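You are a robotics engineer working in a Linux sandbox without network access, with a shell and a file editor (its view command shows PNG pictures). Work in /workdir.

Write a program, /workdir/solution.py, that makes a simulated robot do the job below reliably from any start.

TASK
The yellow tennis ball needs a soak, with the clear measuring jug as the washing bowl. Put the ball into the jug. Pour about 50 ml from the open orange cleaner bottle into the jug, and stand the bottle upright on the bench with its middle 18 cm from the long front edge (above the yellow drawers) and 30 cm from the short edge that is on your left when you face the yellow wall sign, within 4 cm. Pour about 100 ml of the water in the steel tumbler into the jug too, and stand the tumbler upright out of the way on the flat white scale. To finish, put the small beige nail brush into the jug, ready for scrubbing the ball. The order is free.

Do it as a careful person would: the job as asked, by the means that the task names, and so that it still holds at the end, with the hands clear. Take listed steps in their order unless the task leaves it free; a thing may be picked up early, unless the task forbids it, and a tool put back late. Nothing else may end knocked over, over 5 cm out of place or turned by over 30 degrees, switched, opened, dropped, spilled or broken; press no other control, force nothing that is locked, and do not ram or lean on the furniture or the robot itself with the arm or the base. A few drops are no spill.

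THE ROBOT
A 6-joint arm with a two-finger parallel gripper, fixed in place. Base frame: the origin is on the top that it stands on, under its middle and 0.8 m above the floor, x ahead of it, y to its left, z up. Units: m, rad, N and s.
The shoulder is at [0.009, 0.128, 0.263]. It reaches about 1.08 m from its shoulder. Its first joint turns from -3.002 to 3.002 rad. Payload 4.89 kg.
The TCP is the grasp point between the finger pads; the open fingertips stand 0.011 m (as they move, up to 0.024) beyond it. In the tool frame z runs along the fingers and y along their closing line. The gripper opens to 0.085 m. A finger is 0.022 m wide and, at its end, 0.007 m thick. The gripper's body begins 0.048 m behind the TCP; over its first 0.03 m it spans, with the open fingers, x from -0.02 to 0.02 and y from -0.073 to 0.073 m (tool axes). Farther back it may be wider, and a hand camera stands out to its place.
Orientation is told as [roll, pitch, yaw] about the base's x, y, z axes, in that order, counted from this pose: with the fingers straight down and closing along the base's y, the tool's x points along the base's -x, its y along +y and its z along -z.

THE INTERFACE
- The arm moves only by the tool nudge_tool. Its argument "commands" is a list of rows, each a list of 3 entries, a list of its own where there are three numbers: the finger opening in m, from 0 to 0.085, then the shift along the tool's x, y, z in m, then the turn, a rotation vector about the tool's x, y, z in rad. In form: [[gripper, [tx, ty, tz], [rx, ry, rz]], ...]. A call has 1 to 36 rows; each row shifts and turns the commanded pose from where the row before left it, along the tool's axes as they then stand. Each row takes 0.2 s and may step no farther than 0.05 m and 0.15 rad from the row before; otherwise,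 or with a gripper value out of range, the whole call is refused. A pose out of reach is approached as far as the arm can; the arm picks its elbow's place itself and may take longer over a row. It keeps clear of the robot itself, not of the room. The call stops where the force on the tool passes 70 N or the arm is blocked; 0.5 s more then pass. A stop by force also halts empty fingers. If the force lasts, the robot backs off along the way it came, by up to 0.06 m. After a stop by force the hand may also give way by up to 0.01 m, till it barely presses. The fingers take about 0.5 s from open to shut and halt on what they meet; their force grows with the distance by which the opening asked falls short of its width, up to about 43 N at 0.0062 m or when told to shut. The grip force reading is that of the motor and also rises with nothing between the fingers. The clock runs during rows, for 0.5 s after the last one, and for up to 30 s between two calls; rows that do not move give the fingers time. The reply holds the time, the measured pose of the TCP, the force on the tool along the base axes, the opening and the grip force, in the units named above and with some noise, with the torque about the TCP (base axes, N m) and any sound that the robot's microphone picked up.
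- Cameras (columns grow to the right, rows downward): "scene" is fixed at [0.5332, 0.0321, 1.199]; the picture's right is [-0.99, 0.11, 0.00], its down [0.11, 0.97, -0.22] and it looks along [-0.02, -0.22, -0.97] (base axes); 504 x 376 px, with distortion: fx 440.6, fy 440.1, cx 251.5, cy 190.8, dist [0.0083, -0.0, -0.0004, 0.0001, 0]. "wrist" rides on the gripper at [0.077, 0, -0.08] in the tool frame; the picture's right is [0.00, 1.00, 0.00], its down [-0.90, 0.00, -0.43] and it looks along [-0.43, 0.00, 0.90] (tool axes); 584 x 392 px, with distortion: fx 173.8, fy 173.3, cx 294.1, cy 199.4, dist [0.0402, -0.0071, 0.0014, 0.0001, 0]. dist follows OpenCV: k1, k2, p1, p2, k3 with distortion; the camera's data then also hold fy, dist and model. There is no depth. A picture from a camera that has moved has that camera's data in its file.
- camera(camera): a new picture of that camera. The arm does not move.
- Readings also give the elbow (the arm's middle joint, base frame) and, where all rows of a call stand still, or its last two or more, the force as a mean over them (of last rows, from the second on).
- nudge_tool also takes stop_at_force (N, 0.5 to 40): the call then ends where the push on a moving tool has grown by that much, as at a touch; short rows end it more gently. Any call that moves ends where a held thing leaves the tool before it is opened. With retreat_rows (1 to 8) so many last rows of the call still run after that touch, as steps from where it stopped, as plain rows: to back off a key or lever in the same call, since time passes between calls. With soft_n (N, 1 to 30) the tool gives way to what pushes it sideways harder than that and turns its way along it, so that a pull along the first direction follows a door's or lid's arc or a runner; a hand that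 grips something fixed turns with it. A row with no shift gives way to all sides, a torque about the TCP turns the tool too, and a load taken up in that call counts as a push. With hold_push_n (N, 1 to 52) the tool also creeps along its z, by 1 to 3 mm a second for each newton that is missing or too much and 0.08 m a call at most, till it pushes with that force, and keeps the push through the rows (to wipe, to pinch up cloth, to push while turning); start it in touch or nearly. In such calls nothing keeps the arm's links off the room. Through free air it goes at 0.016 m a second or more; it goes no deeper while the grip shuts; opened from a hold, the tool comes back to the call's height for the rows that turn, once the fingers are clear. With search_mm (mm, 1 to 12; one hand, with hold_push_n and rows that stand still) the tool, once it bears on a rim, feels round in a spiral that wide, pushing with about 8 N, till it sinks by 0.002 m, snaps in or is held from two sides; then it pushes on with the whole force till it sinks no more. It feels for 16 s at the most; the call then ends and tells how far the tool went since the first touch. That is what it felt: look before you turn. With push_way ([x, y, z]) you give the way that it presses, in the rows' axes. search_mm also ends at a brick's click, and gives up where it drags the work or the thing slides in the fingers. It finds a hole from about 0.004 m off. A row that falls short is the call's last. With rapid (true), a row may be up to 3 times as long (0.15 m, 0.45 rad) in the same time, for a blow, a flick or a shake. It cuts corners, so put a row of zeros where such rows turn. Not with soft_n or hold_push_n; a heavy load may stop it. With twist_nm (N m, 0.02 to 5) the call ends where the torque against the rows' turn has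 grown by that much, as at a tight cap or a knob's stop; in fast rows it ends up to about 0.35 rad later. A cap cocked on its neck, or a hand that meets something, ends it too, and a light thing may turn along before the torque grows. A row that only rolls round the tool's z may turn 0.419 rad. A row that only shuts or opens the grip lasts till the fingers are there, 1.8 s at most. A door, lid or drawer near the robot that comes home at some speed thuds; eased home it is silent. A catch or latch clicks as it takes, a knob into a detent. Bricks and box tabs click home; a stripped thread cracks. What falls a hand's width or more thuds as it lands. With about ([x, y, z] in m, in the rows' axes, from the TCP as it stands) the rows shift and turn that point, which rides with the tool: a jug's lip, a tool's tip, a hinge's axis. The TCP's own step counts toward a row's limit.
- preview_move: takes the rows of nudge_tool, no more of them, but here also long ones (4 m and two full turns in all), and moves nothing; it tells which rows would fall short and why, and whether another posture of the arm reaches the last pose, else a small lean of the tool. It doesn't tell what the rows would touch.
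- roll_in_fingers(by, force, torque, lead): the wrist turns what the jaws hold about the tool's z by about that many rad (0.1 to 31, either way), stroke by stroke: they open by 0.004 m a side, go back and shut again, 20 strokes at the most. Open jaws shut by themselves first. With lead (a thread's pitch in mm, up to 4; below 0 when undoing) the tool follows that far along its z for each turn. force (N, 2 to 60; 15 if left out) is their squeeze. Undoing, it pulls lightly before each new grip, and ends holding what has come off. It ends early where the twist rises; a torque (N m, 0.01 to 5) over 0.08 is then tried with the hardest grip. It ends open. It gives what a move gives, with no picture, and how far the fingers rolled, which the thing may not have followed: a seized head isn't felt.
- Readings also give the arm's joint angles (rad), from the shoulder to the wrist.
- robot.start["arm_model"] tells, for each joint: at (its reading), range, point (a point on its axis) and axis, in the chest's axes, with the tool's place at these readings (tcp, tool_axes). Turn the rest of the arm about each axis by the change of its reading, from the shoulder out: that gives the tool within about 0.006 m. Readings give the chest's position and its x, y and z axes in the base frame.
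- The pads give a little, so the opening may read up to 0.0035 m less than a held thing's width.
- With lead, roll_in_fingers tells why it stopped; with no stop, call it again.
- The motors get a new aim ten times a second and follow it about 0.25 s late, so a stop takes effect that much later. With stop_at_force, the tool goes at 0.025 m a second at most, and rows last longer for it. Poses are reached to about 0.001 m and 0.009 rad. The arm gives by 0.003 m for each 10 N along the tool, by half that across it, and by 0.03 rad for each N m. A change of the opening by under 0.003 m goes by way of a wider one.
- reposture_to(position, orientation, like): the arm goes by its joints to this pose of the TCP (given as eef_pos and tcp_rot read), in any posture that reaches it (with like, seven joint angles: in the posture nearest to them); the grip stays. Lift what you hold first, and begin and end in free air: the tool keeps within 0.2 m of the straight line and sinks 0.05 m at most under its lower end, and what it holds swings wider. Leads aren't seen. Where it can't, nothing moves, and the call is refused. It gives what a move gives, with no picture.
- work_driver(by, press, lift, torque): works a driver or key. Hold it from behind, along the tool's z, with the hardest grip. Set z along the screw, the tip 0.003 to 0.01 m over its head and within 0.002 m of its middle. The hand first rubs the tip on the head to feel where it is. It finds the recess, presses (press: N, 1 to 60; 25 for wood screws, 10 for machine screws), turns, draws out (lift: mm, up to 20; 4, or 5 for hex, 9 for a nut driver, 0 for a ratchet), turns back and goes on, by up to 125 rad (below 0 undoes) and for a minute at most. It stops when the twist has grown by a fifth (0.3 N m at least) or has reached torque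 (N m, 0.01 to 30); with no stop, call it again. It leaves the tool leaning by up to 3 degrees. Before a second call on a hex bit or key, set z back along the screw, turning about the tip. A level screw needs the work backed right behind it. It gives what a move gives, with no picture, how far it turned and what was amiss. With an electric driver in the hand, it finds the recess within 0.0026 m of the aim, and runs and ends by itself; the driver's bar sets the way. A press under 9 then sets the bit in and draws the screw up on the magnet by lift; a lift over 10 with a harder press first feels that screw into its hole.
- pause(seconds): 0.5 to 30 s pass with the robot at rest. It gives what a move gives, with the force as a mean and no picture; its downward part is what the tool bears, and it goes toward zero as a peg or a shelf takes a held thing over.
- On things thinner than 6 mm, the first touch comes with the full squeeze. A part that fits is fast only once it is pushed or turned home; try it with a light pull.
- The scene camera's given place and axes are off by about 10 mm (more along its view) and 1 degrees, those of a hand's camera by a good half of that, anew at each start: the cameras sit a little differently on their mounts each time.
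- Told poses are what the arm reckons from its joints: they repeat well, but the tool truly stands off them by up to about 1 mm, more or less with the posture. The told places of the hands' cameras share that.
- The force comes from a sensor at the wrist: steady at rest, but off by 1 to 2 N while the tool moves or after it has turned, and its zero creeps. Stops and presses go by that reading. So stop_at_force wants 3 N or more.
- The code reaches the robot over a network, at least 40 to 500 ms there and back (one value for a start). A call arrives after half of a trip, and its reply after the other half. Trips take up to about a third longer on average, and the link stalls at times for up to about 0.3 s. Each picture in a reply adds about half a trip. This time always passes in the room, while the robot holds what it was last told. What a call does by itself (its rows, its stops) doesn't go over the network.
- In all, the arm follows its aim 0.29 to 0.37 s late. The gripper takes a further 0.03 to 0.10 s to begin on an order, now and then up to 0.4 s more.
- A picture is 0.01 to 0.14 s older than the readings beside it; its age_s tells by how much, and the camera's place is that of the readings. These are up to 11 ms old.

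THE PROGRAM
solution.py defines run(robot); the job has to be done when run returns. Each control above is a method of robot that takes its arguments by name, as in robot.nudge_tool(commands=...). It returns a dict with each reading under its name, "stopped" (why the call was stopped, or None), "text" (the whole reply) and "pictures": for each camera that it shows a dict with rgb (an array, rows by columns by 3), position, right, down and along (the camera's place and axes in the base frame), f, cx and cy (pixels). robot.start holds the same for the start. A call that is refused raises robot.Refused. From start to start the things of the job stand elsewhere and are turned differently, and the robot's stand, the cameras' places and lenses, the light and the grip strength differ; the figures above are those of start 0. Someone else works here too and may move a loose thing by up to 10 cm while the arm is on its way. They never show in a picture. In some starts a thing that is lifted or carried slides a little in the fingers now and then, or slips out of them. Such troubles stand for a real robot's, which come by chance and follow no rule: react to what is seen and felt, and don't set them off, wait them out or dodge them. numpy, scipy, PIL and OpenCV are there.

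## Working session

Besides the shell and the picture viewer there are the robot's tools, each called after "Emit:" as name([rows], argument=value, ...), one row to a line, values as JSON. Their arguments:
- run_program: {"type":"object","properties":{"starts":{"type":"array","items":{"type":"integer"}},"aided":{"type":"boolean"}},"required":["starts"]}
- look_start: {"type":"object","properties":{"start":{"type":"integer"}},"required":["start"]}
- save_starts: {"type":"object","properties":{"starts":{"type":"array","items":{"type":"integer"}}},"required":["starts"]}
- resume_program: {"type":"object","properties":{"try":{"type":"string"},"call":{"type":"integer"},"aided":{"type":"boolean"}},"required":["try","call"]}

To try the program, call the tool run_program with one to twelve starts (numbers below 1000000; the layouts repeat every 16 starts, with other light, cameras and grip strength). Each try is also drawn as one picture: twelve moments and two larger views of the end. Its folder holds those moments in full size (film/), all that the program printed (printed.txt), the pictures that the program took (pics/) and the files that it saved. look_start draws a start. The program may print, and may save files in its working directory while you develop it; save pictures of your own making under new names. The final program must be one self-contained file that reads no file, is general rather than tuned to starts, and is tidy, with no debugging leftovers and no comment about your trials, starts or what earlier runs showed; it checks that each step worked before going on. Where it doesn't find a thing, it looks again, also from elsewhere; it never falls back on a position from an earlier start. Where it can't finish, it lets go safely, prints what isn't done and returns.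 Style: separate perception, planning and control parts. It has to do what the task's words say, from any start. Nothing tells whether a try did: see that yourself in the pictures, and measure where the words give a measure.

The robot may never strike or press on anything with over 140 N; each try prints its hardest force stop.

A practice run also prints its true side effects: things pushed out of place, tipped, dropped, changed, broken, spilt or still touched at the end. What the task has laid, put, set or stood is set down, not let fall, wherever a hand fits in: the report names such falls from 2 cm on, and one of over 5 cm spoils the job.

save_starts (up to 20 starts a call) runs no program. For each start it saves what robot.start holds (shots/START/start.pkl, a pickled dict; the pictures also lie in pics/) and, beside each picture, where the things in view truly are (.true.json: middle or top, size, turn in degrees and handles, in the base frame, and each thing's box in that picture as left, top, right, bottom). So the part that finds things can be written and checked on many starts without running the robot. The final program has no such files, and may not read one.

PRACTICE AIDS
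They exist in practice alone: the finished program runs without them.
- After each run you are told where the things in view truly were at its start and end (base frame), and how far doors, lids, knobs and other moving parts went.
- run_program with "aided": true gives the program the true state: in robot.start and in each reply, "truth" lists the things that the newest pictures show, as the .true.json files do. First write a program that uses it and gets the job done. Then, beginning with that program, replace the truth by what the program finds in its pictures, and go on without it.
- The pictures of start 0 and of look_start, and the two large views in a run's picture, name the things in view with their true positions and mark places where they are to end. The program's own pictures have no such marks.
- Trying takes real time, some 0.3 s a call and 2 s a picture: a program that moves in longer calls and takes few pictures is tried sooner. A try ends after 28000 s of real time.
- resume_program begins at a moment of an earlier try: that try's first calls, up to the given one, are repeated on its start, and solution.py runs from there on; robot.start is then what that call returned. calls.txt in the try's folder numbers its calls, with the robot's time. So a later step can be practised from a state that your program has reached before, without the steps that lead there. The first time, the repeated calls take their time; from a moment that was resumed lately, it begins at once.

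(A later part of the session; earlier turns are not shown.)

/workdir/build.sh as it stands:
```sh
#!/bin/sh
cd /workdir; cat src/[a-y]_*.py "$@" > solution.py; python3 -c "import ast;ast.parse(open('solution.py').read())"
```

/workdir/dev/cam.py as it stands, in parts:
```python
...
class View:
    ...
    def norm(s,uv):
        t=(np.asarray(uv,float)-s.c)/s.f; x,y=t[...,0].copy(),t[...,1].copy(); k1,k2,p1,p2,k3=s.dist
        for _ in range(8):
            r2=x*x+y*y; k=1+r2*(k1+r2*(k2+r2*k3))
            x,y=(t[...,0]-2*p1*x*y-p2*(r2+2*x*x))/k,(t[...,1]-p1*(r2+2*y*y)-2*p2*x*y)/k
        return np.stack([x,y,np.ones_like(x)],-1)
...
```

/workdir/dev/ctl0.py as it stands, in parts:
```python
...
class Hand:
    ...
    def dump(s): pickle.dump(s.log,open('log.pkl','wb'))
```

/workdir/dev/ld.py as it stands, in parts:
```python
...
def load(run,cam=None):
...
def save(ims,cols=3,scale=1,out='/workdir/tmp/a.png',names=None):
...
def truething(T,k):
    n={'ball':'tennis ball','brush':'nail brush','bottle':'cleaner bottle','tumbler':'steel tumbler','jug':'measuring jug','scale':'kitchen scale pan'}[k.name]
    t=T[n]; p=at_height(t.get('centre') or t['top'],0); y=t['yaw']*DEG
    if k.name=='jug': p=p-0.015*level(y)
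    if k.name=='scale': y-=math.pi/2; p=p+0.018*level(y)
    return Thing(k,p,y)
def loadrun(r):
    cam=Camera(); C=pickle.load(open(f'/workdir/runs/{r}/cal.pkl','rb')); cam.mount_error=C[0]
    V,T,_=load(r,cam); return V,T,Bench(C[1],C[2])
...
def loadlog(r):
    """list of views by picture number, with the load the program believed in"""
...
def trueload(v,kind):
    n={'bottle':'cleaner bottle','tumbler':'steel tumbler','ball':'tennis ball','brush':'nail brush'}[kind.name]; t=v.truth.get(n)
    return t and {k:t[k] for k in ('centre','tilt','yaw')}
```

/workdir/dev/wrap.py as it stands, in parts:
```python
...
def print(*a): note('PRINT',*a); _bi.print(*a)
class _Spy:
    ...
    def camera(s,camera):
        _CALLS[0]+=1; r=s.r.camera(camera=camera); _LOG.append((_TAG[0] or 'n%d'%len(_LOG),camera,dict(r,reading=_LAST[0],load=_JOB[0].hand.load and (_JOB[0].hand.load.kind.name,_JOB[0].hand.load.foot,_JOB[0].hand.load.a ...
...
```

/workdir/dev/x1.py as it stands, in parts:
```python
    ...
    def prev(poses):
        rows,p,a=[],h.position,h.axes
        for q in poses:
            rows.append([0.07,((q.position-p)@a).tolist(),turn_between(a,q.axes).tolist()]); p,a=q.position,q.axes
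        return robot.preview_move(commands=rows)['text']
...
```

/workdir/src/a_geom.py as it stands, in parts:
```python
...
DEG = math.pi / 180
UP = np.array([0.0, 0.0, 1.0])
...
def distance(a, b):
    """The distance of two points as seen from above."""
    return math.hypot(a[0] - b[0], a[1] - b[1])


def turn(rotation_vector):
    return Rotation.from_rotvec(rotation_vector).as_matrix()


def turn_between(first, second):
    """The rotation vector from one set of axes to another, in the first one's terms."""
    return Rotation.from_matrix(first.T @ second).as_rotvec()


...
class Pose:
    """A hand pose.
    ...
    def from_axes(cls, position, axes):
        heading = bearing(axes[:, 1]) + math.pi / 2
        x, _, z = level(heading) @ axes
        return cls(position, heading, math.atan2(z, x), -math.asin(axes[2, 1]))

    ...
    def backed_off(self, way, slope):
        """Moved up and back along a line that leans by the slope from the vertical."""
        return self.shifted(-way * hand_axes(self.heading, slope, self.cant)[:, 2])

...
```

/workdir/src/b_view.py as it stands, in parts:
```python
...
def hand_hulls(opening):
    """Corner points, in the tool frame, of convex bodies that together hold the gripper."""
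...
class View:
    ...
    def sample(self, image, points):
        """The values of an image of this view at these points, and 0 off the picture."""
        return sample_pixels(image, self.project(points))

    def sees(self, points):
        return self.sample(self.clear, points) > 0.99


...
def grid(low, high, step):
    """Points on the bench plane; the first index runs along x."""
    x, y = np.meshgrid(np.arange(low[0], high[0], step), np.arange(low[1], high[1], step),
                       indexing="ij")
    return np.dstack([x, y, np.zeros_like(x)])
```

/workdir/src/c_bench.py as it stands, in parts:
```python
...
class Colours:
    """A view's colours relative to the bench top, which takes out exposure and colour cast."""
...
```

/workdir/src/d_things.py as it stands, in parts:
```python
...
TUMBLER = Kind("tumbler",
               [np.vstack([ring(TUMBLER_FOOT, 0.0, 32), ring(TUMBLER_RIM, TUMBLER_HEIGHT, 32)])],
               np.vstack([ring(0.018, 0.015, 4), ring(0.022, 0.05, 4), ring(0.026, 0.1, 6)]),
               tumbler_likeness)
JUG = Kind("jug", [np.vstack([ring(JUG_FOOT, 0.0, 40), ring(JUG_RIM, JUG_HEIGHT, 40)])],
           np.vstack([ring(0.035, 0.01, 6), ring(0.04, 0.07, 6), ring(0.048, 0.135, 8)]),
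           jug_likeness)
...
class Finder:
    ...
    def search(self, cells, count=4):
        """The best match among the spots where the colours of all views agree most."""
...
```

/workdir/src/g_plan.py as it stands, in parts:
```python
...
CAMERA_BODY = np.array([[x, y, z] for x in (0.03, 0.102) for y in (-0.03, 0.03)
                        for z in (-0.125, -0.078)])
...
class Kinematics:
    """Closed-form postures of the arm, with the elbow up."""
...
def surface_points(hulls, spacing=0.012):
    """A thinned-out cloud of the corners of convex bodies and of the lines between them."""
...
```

View /workdir/tmp/a.png

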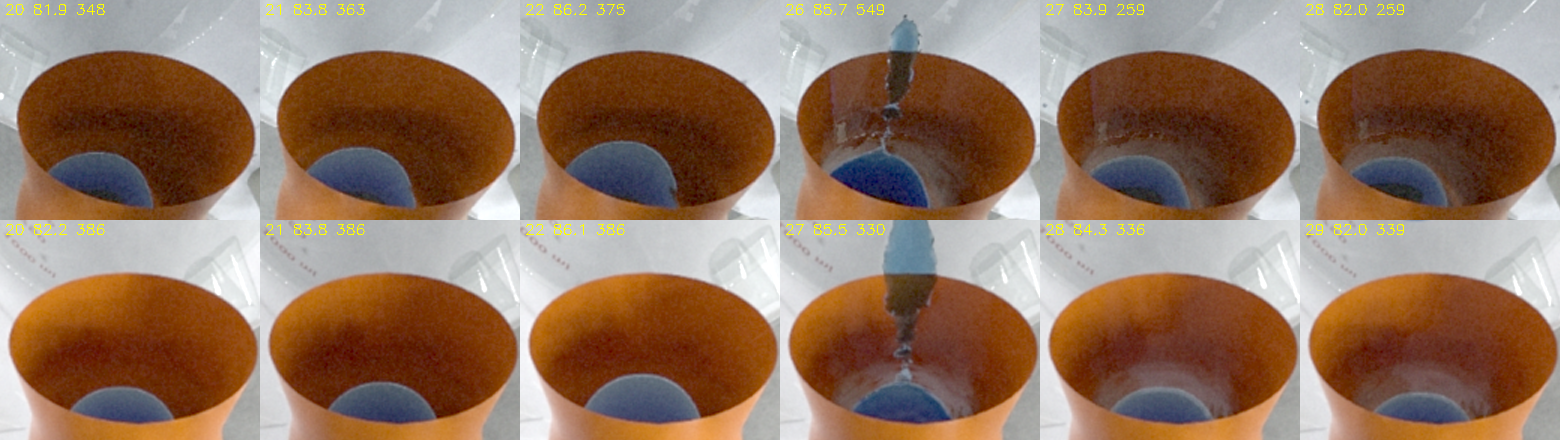

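```bash
cd /workdir && cat > tmp/v.py <<'E'
exec(open('/workdir/dev/ld.py').read())
ims=[];names=[]
for r,ks in (('019_start5',range(39,59)),('019_start2',range(40,57))):
  V,b=loadlog(r)
  for k in ks:
    v=V[k]; t=trueload(v,TUMBLER); lean=Pose.from_axes(v.hand_position,v.hand_axes).lean/DEG
    print(r,k,'%.0f'%v.reading['time'],t and (t['tilt'],((np.array(t['centre'])-v.hand_position)@v.hand_axes*1000).round()),'%.1f'%lean,v.reading['gripper_width'])
V,b=loadlog('019_start5'); V2,_=loadlog('019_start2')
save([V[k].rgb*1.3 for k in (41,42,43,45,46,57)]+[V2[k].rgb*1.3 for k in (46,47,48)],3,0.8,names=[41,42,43,45,46,57,46,47,48])
V,b=loadlog('019_start8')
for k in (12,13): print(V[k].reading['joint angles'],V[k].reading['eef_pos'],V[k].reading['tcp_rot'])
E
python3 tmp/v.py; sed -n 24,30p runs/019_start8/calls.txt
```

```text
019_start5 39 227 (1, array([-12.,  -0.,  21.])) 35.1 0.0663
019_start5 40 240 (9, array([-11.,  -1.,  21.])) 25.6 0.0663
019_start5 41 243 (19, array([-12.,  -0.,  21.])) 15.7 0.0663
019_start5 42 255 (68, array([-12.,  -1.,  21.])) -33.8 0.0663
019_start5 43 258 (68, array([-11.,  -1.,  22.])) -33.8 0.066
019_start5 44 264 (35, array([-12.,  -1.,  22.])) -0.4 0.066
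019_start5 45 267 (29, array([-11.,  -0.,  21.])) 5.9 0.066
019_start5 46 292 (5, array([-12.,  -0.,  21.])) 39.0 0.066
019_start5 47 292 (5, array([-12.,  -0.,  21.])) 39.0 0.066
019_start5 48 299 (21, array([-11.,  -1.,  22.])) 12.3 0.0655
019_start5 49 303 (22, array([-11.,   0.,  22.])) 11.7 0.0655
019_start5 50 308 (22, array([-12.,  -0.,  22.])) 12.0 0.0655
019_start5 51 313 (6, array([-11.,   0.,  22.])) 39.3 0.0655
019_start5 52 313 (6, array([-11.,   0.,  22.])) 39.3 0.0655
019_start5 53 318 (22, array([-11.,   0.,  22.])) 11.9 0.0655
019_start5 54 322 (22, array([-11.,  -0.,  22.])) 11.9 0.0655
019_start5 55 328 (21, array([-11.,  -1.,  22.])) 12.1 0.0655
019_start5 56 332 (6, array([-11.,   0.,  23.])) 39.0 0.0655
019_start5 57 332 (6, array([-11.,   0.,  23.])) 39.0 0.0655
019_start5 58 338 (5, array([-12.,  -0.,  23.])) 38.0 0.0653
019_start2 40 185 (1, array([-13.,   0.,  20.])) 34.9 0.0663
019_start2 41 196 (10, array([-12.,   1.,  20.])) 24.6 0.0663
019_start2 42 199 (20, array([-13.,   1.,  20.])) 14.5 0.0663
019_start2 43 210 (70, array([-13.,   0.,  21.])) -35.3 0.0663
019_start2 44 212 (70, array([-13.,   0.,  21.])) -35.3 0.0663
019_start2 45 214 (70, array([-13.,   0.,  21.])) -35.3 0.0663
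019_start2 46 219 (36, array([-13.,   0.,  20.])) -1.7 0.0663
019_start2 47 222 (30, array([-12.,   1.,  21.])) 5.0 0.0663
019_start2 48 237 (2, array([-13.,   0.,  21.])) 36.6 0.0663
019_start2 49 237 (2, array([-13.,   0.,  21.])) 36.6 0.0663
019_start2 50 243 (23, array([-12.,   1.,  21.])) 12.0 0.0663
019_start2 51 246 (23, array([-13.,   1.,  21.])) 11.7 0.066
019_start2 52 250 (22, array([-12.,   1.,  20.])) 12.4 0.066
019_start2 53 254 (2, array([-12.,   1.,  21.])) 36.5 0.066
019_start2 54 254 (2, array([-12.,   1.,  21.])) 36.5 0.066
019_start2 55 258 (4, array([-12.,   1.,  21.])) 38.5 0.066
019_start2 56 273 (0, array([-24.,   2., 224.])) 38.7 0.0851
[0.209, 0.108, 0.0, 2.159, 2.311, 2.585, -1.625] [0.5168, 0.0238, 0.3104] [0.007, 1.014, 1.815]
[0.204, 0.093, 0.0, 2.187, 2.379, 2.576, -1.693] [0.5146, 0.0226, 0.3119] [0.005, 1.009, 1.845]
24 59.5 s nudge_tool
25 59.9 s camera
26 62.1 s nudge_tool
27 63.9 s nudge_tool
28 66.0 s nudge_tool
29 68.9 s pause
30 70.7 s nudge_tool
```

View /workdir/tmp/a.png

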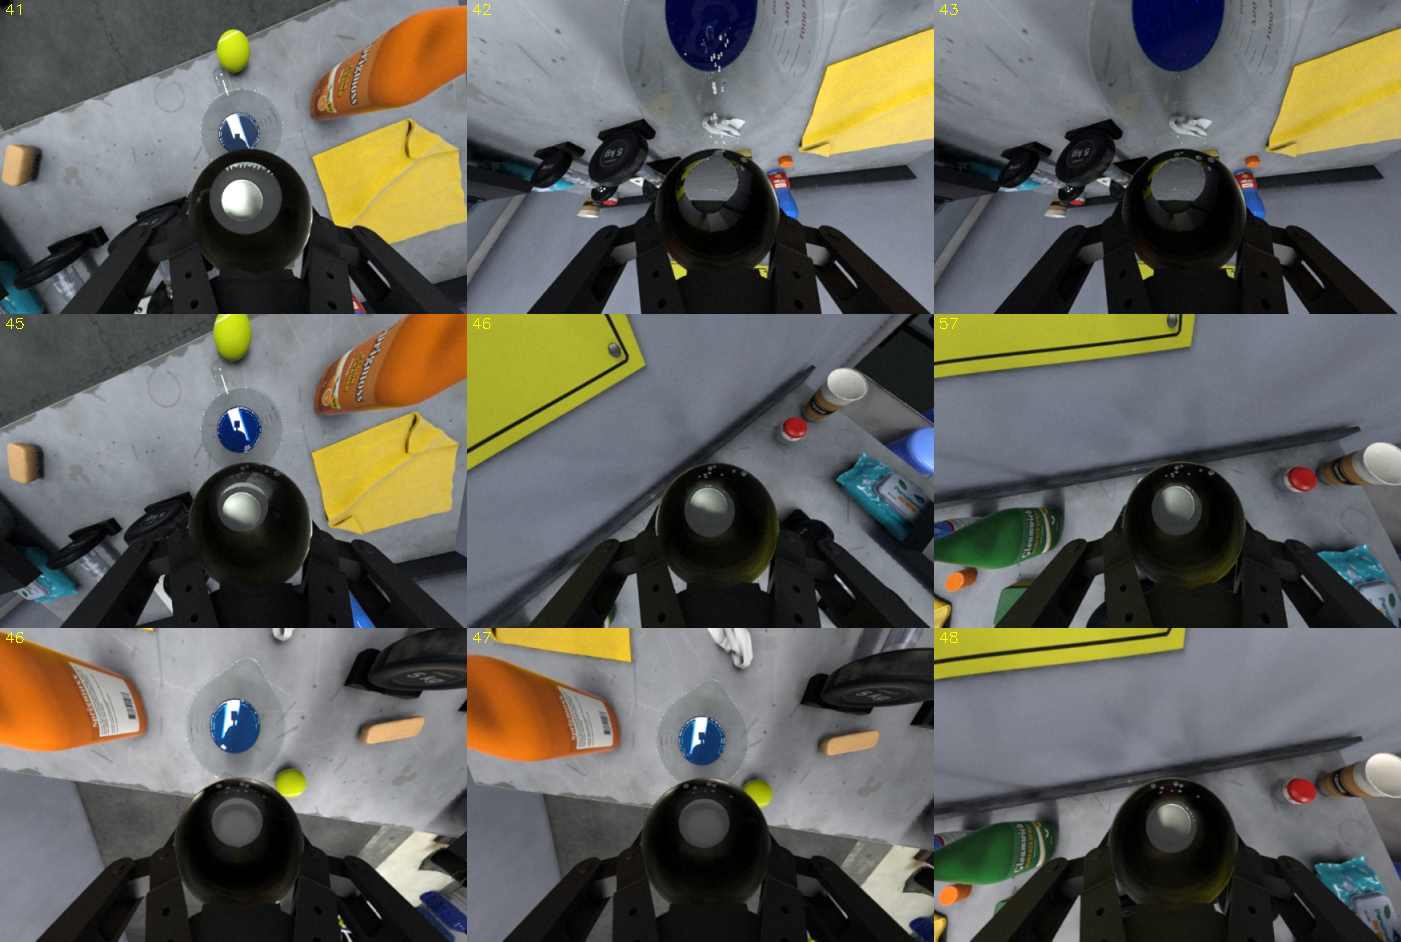

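```bash
cd /workdir && cat > tmp/v.py <<'E'
exec(open('/workdir/dev/ld.py').read())
ims=[];names=[]
def pool(v,b,tag,ml,T):
    j=truething(v.truth if 'measuring jug' in v.truth else T,JUG); c=Colours(v,b)
    g=grid((-.07,-.07),(.07,.07),.0007); pts=g+j.foot+.008*UP; im=v.sample(c.rgb,pts); r=np.linalg.norm(g[...,:2],axis=-1)
    m=(r<.035)&v.sees(pts)
    if m.sum()<500: return
    px=im[m]; px=px[px[:,0]<np.percentile(px[:,0],50)+.02]
    d=v.position-j.foot; ang=math.degrees(math.atan2(math.hypot(d[0],d[1]),d[2]))
    med=np.median(px,0); print(tag,ml,'ang %.0f'%ang,med.round(3),'g/b %.2f'%(med[1]/med[2]),v.camera.bench_colour)
    ims.append(im*160); names.append(f'{tag} {ml}')
W={'018_start0':[386,360,322,263],'018_start10':[386,339,293,236],'018_start3':[386,373,360,316]}
for run,w in W.items():
    V,T,b=loadrun(run)
    for c in range(3):
        for k in (f'c{c}b60',f'c{c}pool0',f'c{c}pool2'):
            if k in V: pool(V[k],b,run[-2:]+k[2:],386-w[c+1],T)
for r,ks,ml in (('019_start2',(35,41,42,46,47),51),('019_start5',(34,40,41,45),71)):
    V,b=loadlog(r)
    for k in ks: pool(V[k],b,r[-1]+'#%d'%k,ml,V[3].truth)
save(ims,9,0.8,names=names)
E
python3 tmp/v.py
```

```text
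t0b60 26 ang 4 [0.2   0.438 0.65 ] g/b 0.67 [134. 138. 141.]
t0pool0 26 ang 34 [0.553 0.657 0.782] g/b 0.84 [116. 120. 122.]
t0pool2 26 ang 23 [0.314 0.576 0.842] g/b 0.68 [122. 126. 128.]
t0b60 64 ang 5 [0.297 0.352 0.516] g/b 0.68 [131. 136. 138.]
t0pool0 64 ang 34 [0.607 0.644 0.697] g/b 0.92 [137. 141. 144.]
t0pool2 64 ang 22 [0.335 0.435 0.617] g/b 0.71 [117. 121. 123.]
t0b60 123 ang 3 [0.185 0.259 0.483] g/b 0.54 [126. 130. 132.]
t0pool0 123 ang 34 [0.551 0.577 0.647] g/b 0.89 [122. 126. 128.]
t0pool2 123 ang 22 [0.204 0.285 0.538] g/b 0.53 [117. 121. 123.]
10b60 47 ang 4 [0.109 0.338 0.628] g/b 0.54 [130. 142. 158.]
10pool0 47 ang 34 [0.57  0.643 0.77 ] g/b 0.84 [136. 148. 165.]
10pool2 47 ang 22 [0.119 0.421 0.779] g/b 0.54 [130. 142. 158.]
10b60 93 ang 5 [0.224 0.306 0.515] g/b 0.59 [113. 124. 138.]
10pool0 93 ang 34 [0.59  0.625 0.692] g/b 0.90 [129. 140. 156.]
10pool2 93 ang 22 [0.258 0.358 0.59 ] g/b 0.61 [122. 133. 148.]
10b60 150 ang 5 [0.154 0.222 0.463] g/b 0.48 [123. 134. 150.]
10pool0 150 ang 34 [0.57  0.591 0.659] g/b 0.90 [123. 135. 150.]
10pool2 150 ang 22 [0.167 0.245 0.518] g/b 0.47 [127. 139. 154.]
t3b60 13 ang 5 [0.576 0.183 0.032] g/b 5.64 [116. 120. 126.]
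t3pool0 13 ang 34 [0.793 0.829 0.828] g/b 1.00 [112. 117. 122.]
t3pool2 13 ang 22 [0.673 0.854 0.906] g/b 0.94 [118. 122. 128.]
t3b60 26 ang 5 [0.404 0.213 0.15 ] g/b 1.42 [126. 132. 138.]
t3pool0 26 ang 34 [0.379 0.564 0.765] g/b 0.74 [126. 131. 137.]
t3pool2 26 ang 22 [0.3   0.588 0.879] g/b 0.67 [114. 119. 124.]
t3b60 70 ang 5 [0.39  0.146 0.04 ] g/b 3.63 [103. 108. 113.]
t3pool0 70 ang 34 [0.399 0.458 0.576] g/b 0.79 [118. 123. 129.]
t3pool2 70 ang 22 [0.327 0.434 0.641] g/b 0.68 [120. 124. 130.]
2#35 51 ang 0 [0.141 0.387 0.687] g/b 0.56 [132. 133. 135.]
2#41 51 ang 3 [0.968 1.302 1.517] g/b 0.86 [131. 132. 135.]
2#42 51 ang 0 [0.114 0.346 0.634] g/b 0.55 [122. 123. 125.]
2#46 51 ang 4 [0.138 0.357 0.646] g/b 0.55 [130. 131. 133.]
2#47 51 ang 2 [0.125 0.349 0.639] g/b 0.55 [116. 117. 119.]
5#34 71 ang 1 [0.346 0.453 0.656] g/b 0.69 [123. 128. 134.]
5#40 71 ang 3 [0.337 0.445 0.658] g/b 0.68 [119. 123. 128.]
5#41 71 ang 1 [0.323 0.426 0.631] g/b 0.68 [113. 118. 123.]
5#45 71 ang 3 [0.052 0.211 0.588] g/b 0.36 [111. 115. 119.]
```

View /workdir/tmp/a.png

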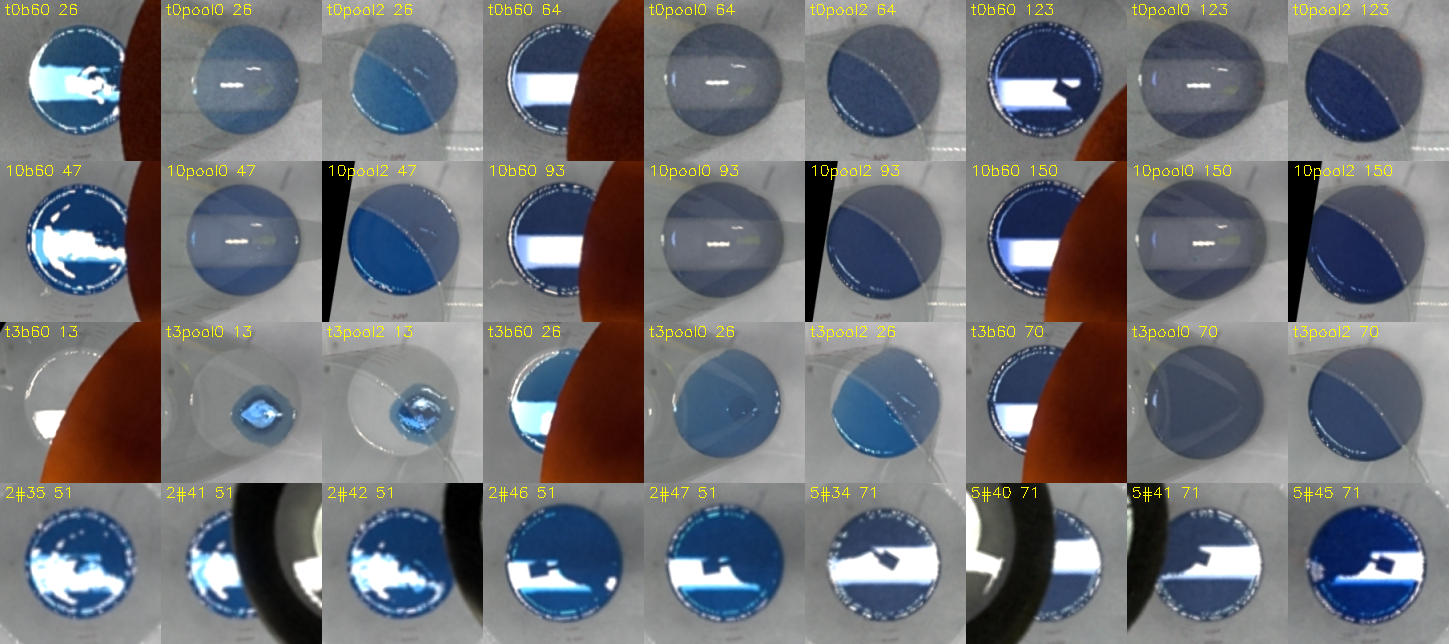

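```bash
cd /workdir && cat > dev/x3.py <<'E'


def run(robot):
    import pickle
    K=Kinematics(robot.start) if 'arm_model' in robot.start else None
    pos=np.array(robot.start['eef_pos']); ax=Rotation.from_euler("xyz", robot.start["tcp_rot"]).as_matrix() * [-1, 1, -1]
    p=Pose.from_axes(pos,ax); print(robot.start['joint angles'], K is not None)
    def rows(ps):
        out=[];P,A=pos,ax
        for q in ps: out.append([.085,((q.position-P)@A).tolist(),turn_between(A,q.axes).tolist()]); P,A=q.position,q.axes
        return out
    print(robot.preview_move(commands=rows([p.backed_off(-w,35*DEG) for w in np.arange(.02,.21,.02)]))['text'])
E
./build.sh dev/x3.py; cat dev/s0.py | head -40; grep -l preview dev/*.py; python3 -c "
import pickle;s=pickle.load(open('shots/0/start.pkl','rb'));print(s['arm_model'])"
```

```text
_S0={'arm_model': {'at': [0.37856, 0.12444, 0.0, 1.40499, 1.52891, 1.56957, 0.37909], 'range': [[-2.96706, 2.96706], [-1.65806, 1.95477], [0.0, 0.0], [0.03491, 2.86234], [-1.15192, 4.76475], [-2.96706, 2.96706], [-3.05433, 3.05433]], 'point': [[0.06, 0.0, 0.0], [0.009, 0.1282, 0.0], [0.009, 0.1282, 0.0], [0.1065, 0.026, 0.4217], [0.4704, 0.1707, 0.4379], [0.4235, 0.2888, 0.4379], [0.5163, 0.3258, 0.3378]], 'axis': [[0.0, 0.0, 1.0], [-0.3696, 0.9292, 0.0], [0.0, 0.0, 0.0], [-0.3696, 0.9292, 0.0], [0.3696, -0.9292, 0.0], [-0.9292, -0.3696, 0.0007], [-0.0011, 0.0009, -1.0]], 'slides': [False, False, False, False, False, False, False], 'tcp': [0.5161, 0.3259, 0.1958], 'tool_axes': [[-1.0, 0.0006, 0.0011], [0.0006, 1.0, 0.0009], [-0.0011, 0.0009, -1.0]]}, 'chest position': [-0.0, 0.0, 0.2633]}
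dev/x1.py
dev/x3.py
{'at': [0.37856, 0.12444, 0.0, 1.40499, 1.52891, 1.56957, 0.37909], 'range': [[-2.96706, 2.96706], [-1.65806, 1.95477], [0.0, 0.0], [0.03491, 2.86234], [-1.15192, 4.76475], [-2.96706, 2.96706], [-3.05433, 3.05433]], 'point': [[0.06, 0.0, 0.0], [0.009, 0.1282, 0.0], [0.009, 0.1282, 0.0], [0.1065, 0.026, 0.4217], [0.4704, 0.1707, 0.4379], [0.4235, 0.2888, 0.4379], [0.5163, 0.3258, 0.3378]], 'axis': [[0.0, 0.0, 1.0], [-0.3696, 0.9292, 0.0], [0.0, 0.0, 0.0], [-0.3696, 0.9292, 0.0], [0.3696, -0.9292, 0.0], [-0.9292, -0.3696, 0.0007], [-0.0011, 0.0009, -1.0]], 'slides': [False, False, False, False, False, False, False], 'tcp': [0.5161, 0.3259, 0.1958], 'tool_axes': [[-1.0, 0.0006, 0.0011], [0.0006, 1.0, 0.0009], [-0.0011, 0.0009, -1.0]]}
```

Emit:
resume_program(try="019_start8", call=24, aided=true)

```text
start 8: the program ran to its end; ended at 60 s after 1 calls; force stops 0; side effects: none; picture: runs/020_start8/film.png
truly, at the start (base frame, m): tennis ball middle [0.544, 0.101, 0.033], turned -47.0 degrees; measuring jug middle [0.72, -0.035, 0.073], turned 90.0 degrees; cleaner bottle middle [0.546, -0.091, 0.124], turned 106.0 degrees; cleaning bench top top [0.53, -0.24, 0.0], turned 90.0 degrees; steel tumbler middle [0.442, -0.05, 0.053], turned 162.0 degrees; kitchen scale pan top [0.35, -0.518, 0.018], turned -180.0 degrees; nail brush middle [0.256, 0.049, 0.017], turned -88.0 degrees
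truly, at the end (base frame, m): tennis ball middle [0.544, 0.101, 0.033], turned -47.0 degrees; measuring jug middle [0.72, -0.035, 0.073], turned 90.0 degrees; cleaner bottle middle [0.546, -0.091, 0.124], turned 106.0 degrees; cleaning bench top top [0.53, -0.24, 0.0], turned 90.0 degrees; steel tumbler middle [0.442, -0.05, 0.053], turned 162.0 degrees; kitchen scale pan top [0.35, -0.518, 0.018], turned -180.0 degrees; nail brush middle [0.256, 0.049, 0.017], turned -88.0 degrees; short five kilo dumbbell middle [0.47, -0.26, 0.073], turned -180.0 degrees; drawn wet wipe middle [0.693, -0.226, 0.013], its own corners [[0.71, -0.233, 0.0], [0.683, -0.197, 0.001], [0.708, -0.276, 0.002], [0.747, -0.239, 0.0]], 19% lying open
truly, parts that move: kitchen scale tare button slides from 0 (shut) to 2 (open) mm: -0 at the start, -0 to -0 on the way, -0 at the end
[0.209, 0.108, 0.0, 2.159, 2.311, 2.585, -1.625] True
would fall short: row 3, 4, 5, 6, 7, 8, 9, 10 (row 3: the arm would meet the robot's body; short by 0.015 m and 0.0 rad; another posture of the arm reaches the last pose)
```

```bash
cd /workdir && cat > dev/x3.py <<'E'


def _fk(start,q):
    m=start['arm_model']; P=np.array(m['tcp']); A=np.array(m['tool_axes']).T
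    for j in (6,5,4,3,1,0):
        R=turn(np.array(m['axis'][j])*(q[j]-m['at'][j])); c=np.array(m['point'][j]); P=c+R@(P-c); A=R@A
    u,_,vt=np.linalg.svd(A)
    return P+start['chest position'],u@vt
def run(robot):
    import pickle
    s=robot.start; q0=np.array(s['arm_model']['at']); rng=np.random.default_rng(0); out=[]
    for n in range(420):
        q=q0.copy(); q[4]=rng.uniform(0.2,3.6); q[5]=rng.choice([rng.uniform(.25,1.1),rng.uniform(2.1,2.9),rng.uniform(.25,2.9)]); q[6]=rng.uniform(-3,3)
        mid=q0.copy(); mid[6]=q[6]
        Q=np.vstack([np.linspace(q0,mid,5)[1:],np.linspace(mid,q,33)[1:]])
        P,A=_fk(s,q0); rows=[]
        for qq in Q:
            p,a=_fk(s,qq); rows.append([.085,((p-P)@A).tolist(),turn_between(A,a).tolist()]); P,A=p,a
        out.append((Q,robot.preview_move(commands=rows)['text']))
    pickle.dump((out,{k:s[k] for k in('arm_model','chest position')}),open('prev.pkl','wb'))
E
./build.sh dev/x3.py
```

```text
(no output)
```

Emit:
run_program(starts=[0], aided=true)

```text
start 0: the program ran to its end; ended at 122 s after 420 calls; force stops 0; side effects: none; picture: runs/021_start0/film.png
truly, at the start (base frame, m): tennis ball middle [0.648, 0.029, 0.033], turned 97.0 degrees; measuring jug middle [0.77, -0.035, 0.073], turned 90.0 degrees; cleaner bottle middle [0.6, -0.08, 0.124], turned 90.0 degrees; cleaning bench top top [0.58, -0.24, 0.0], turned 90.0 degrees; steel tumbler middle [0.375, 0.022, 0.053], turned -170.0 degrees; kitchen scale pan top [0.4, -0.518, 0.018], turned -180.0 degrees; nail brush middle [0.505, -0.083, 0.017], turned 105.0 degrees
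truly, at the end (base frame, m): tennis ball middle [0.648, 0.029, 0.033], turned 97.0 degrees; measuring jug middle [0.77, -0.035, 0.073], turned 90.0 degrees; cleaner bottle middle [0.6, -0.08, 0.124], turned 90.0 degrees; cleaning bench top top [0.58, -0.24, 0.0], turned 90.0 degrees; steel tumbler middle [0.375, 0.022, 0.053], turned -170.0 degrees; kitchen scale pan top [0.4, -0.518, 0.018], turned -180.0 degrees; nail brush middle [0.505, -0.083, 0.017], turned 105.0 degrees
```

```bash
cd /workdir && cat > tmp/v.py <<'E'
exec(open('/workdir/dev/ld.py').read()); exec(open('/workdir/dev/x3.py').read())
import re,collections
out,s=pickle.load(open('/workdir/runs/021_start0/prev.pkl','rb')); m=s['arm_model']
print(collections.Counter(re.sub(r'[\d.,]+ ?','',t)[:90] for _,t in out).most_common(6))
pts=np.array(m['point'])+s['chest position']; ax=np.array(m['axis'])
ok=[];bad=[]
for Q,t in out:
    r=re.search(r'\(row (\d+)',t); n=int(r.group(1))-1 if r else 36
    ok+=list(Q[4:n]); 
    if r: bad.append((Q[n],'body' in t))
ok=np.array(ok); B=np.array([q for q,b in bad if b]); print(len(ok),len(B),len(bad))
pickle.dump((ok,B,s),open('/workdir/tmp/wr.pkl','wb'))
im=np.full((720,1260,3),255,np.uint8)
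def px(q,k): return (int(630*k+ (q[4] if k==0 else (q[6]+3.1)*3.7/6.2)*165),int(700-q[5]*230))
for k in (0,1):
    for q in ok: cv2.circle(im,px(q,k),1,(170,200,170),-1)
    for q in B: cv2.circle(im,px(q,k),4,(255,0,0) if abs(q[6])<1 else (0,0,255) if abs(q[6])>2 else (200,150,0),-1)
save([im],1,.8)
E
python3 tmp/v.py
```

```text
[('every row is in reach', 385), ("would fall short: row (row : the arm would meet the robot's body; short by m and rad; no c", 35)]
13305 35 35
```

View /workdir/tmp/a.png

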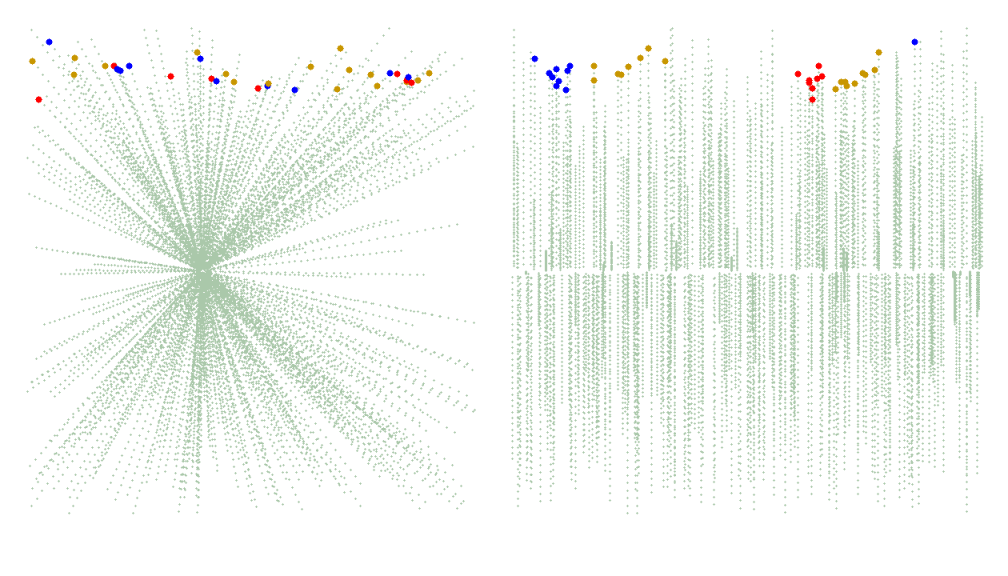

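```bash
cd /workdir && cat > tmp/v.py <<'E'
exec(open('/workdir/dev/ld.py').read()); exec(open('/workdir/dev/x3.py').read())
ok,B,s=pickle.load(open('/workdir/tmp/wr.pkl','rb')); m=s['arm_model']; pts=np.array(m['point'])+s['chest position']; side=np.array(m['axis'][1])
K=Kinematics(s); ok=ok[ok[:,5]>2.3]
print(K.side_offset,K.wrist_link,K.hand_length,(pts[3]-pts[0])@side,(pts[4]-pts[0])@side)
hand=surface_points(hand_hulls(.085)); cam=surface_points([CAMERA_BODY])
el=pts[3]-((pts[3]-pts[0])@side)*side; kn=pts[4]-((pts[4]-pts[0])@side)*side
segs={'fore':np.linspace(el,kn,40),'w1':np.linspace(kn-.03*side,kn+.127*side,20)}
def D(q):
    P,A=_fk(s,q); return [spatial.distance.cdist(P+b@A.T,g).min() for b in(hand,cam) for g in segs.values()]
dB=np.array([D(q) for q in B]); dO=np.array([D(q) for q in ok])
np.set_printoptions(precision=3,suppress=True,linewidth=150)
print('ok min',dO.min(0),np.percentile(dO,1,axis=0)); 
for q,d in sorted(zip(map(tuple,B[:,4:]),map(tuple,dB)),key=lambda x:x[0][2]): print(np.array(q),np.array(d))
q=np.array([0.209, 0.108, 0.0, 2.159, 2.311, 2.585, -1.625]); q[:4]=m['at'][:4]; print(D(q))
E
python3 tmp/v.py
```

```text
0.13400336000000002 0.09997502999999999 0.2420315300000001 0.006972800000000002 0.006930600000000009
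ok min [0.057 0.055 0.006 0.003] [0.061 0.06  0.013 0.012]
[ 1.519  2.725 -2.71 ] [0.064 0.059 0.116 0.115]
[ 2.952  2.646 -2.527] [0.059 0.056 0.11  0.109]
[ 3.093  2.623 -2.485] [0.06  0.058 0.108 0.108]
[ 0.885  2.669 -2.432] [0.056 0.053 0.105 0.104]
[ 2.028  2.575 -2.431] [0.063 0.062 0.107 0.107]
[ 1.641  2.604 -2.407] [0.061 0.059 0.106 0.105]
[ 2.232  2.554 -2.312] [0.066 0.065 0.103 0.103]
[ 0.915  2.658 -2.294] [0.056 0.054 0.099 0.099]
[ 0.98   2.683 -2.258] [0.054 0.052 0.097 0.097]
[ 0.794  2.684 -1.962] [0.054 0.051 0.086 0.085]
[ 3.164  2.604 -1.957] [0.061 0.059 0.089 0.088]
[ 1.715  2.643 -1.657] [0.063 0.062 0.075 0.075]
[ 2.808  2.638 -1.61 ] [0.065 0.065 0.073 0.073]
[ 2.353  2.682 -1.517] [0.064 0.064 0.067 0.066]
[ 0.566  2.73  -1.364] [0.057 0.067 0.057 0.055]
[ 2.579  2.78  -1.262] [0.067 0.067 0.052 0.048]
[ 0.247  2.71  -1.055] [0.053 0.071 0.03  0.024]
[3.007 2.641 0.629] [0.059 0.056 0.081 0.074]
[3.121 2.596 0.77 ] [0.061 0.06  0.09  0.083]
[3.082 2.605 0.771] [0.06  0.059 0.089 0.082]
[1.955 2.564 0.811] [0.065 0.064 0.094 0.087]
[0.296 2.502 0.818] [0.056 0.071 0.06  0.091]
[1.605 2.617 0.876] [0.06  0.059 0.091 0.085]
[0.866 2.686 0.897] [0.054 0.052 0.086 0.08 ]
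[1.295 2.627 0.936] [0.06  0.058 0.093 0.086]
[2.552 2.558 1.109] [0.065 0.064 0.106 0.096]
[3.084 2.599 1.177] [0.061 0.06  0.105 0.096]
[1.772 2.597 1.23 ] [0.062 0.06  0.107 0.098]
[2.856 2.575 1.251] [0.064 0.063 0.11  0.1  ]
[2.036 2.59  1.352] [0.064 0.064 0.113 0.103]
[3.249 2.646 1.458] [0.061 0.061 0.112 0.103]
[0.56  2.637 1.488] [0.057 0.063 0.109 0.105]
[2.644 2.662 1.604] [0.066 0.066 0.117 0.108]
[1.497 2.758 1.654] [0.057 0.056 0.11  0.104]
[0.375 2.816 2.112] [0.057 0.068 0.115 0.118]
[np.float64(0.07072362578332318), np.float64(0.07083543808023472), np.float64(0.07389400416115706), np.float64(0.07391459669012444)]
```

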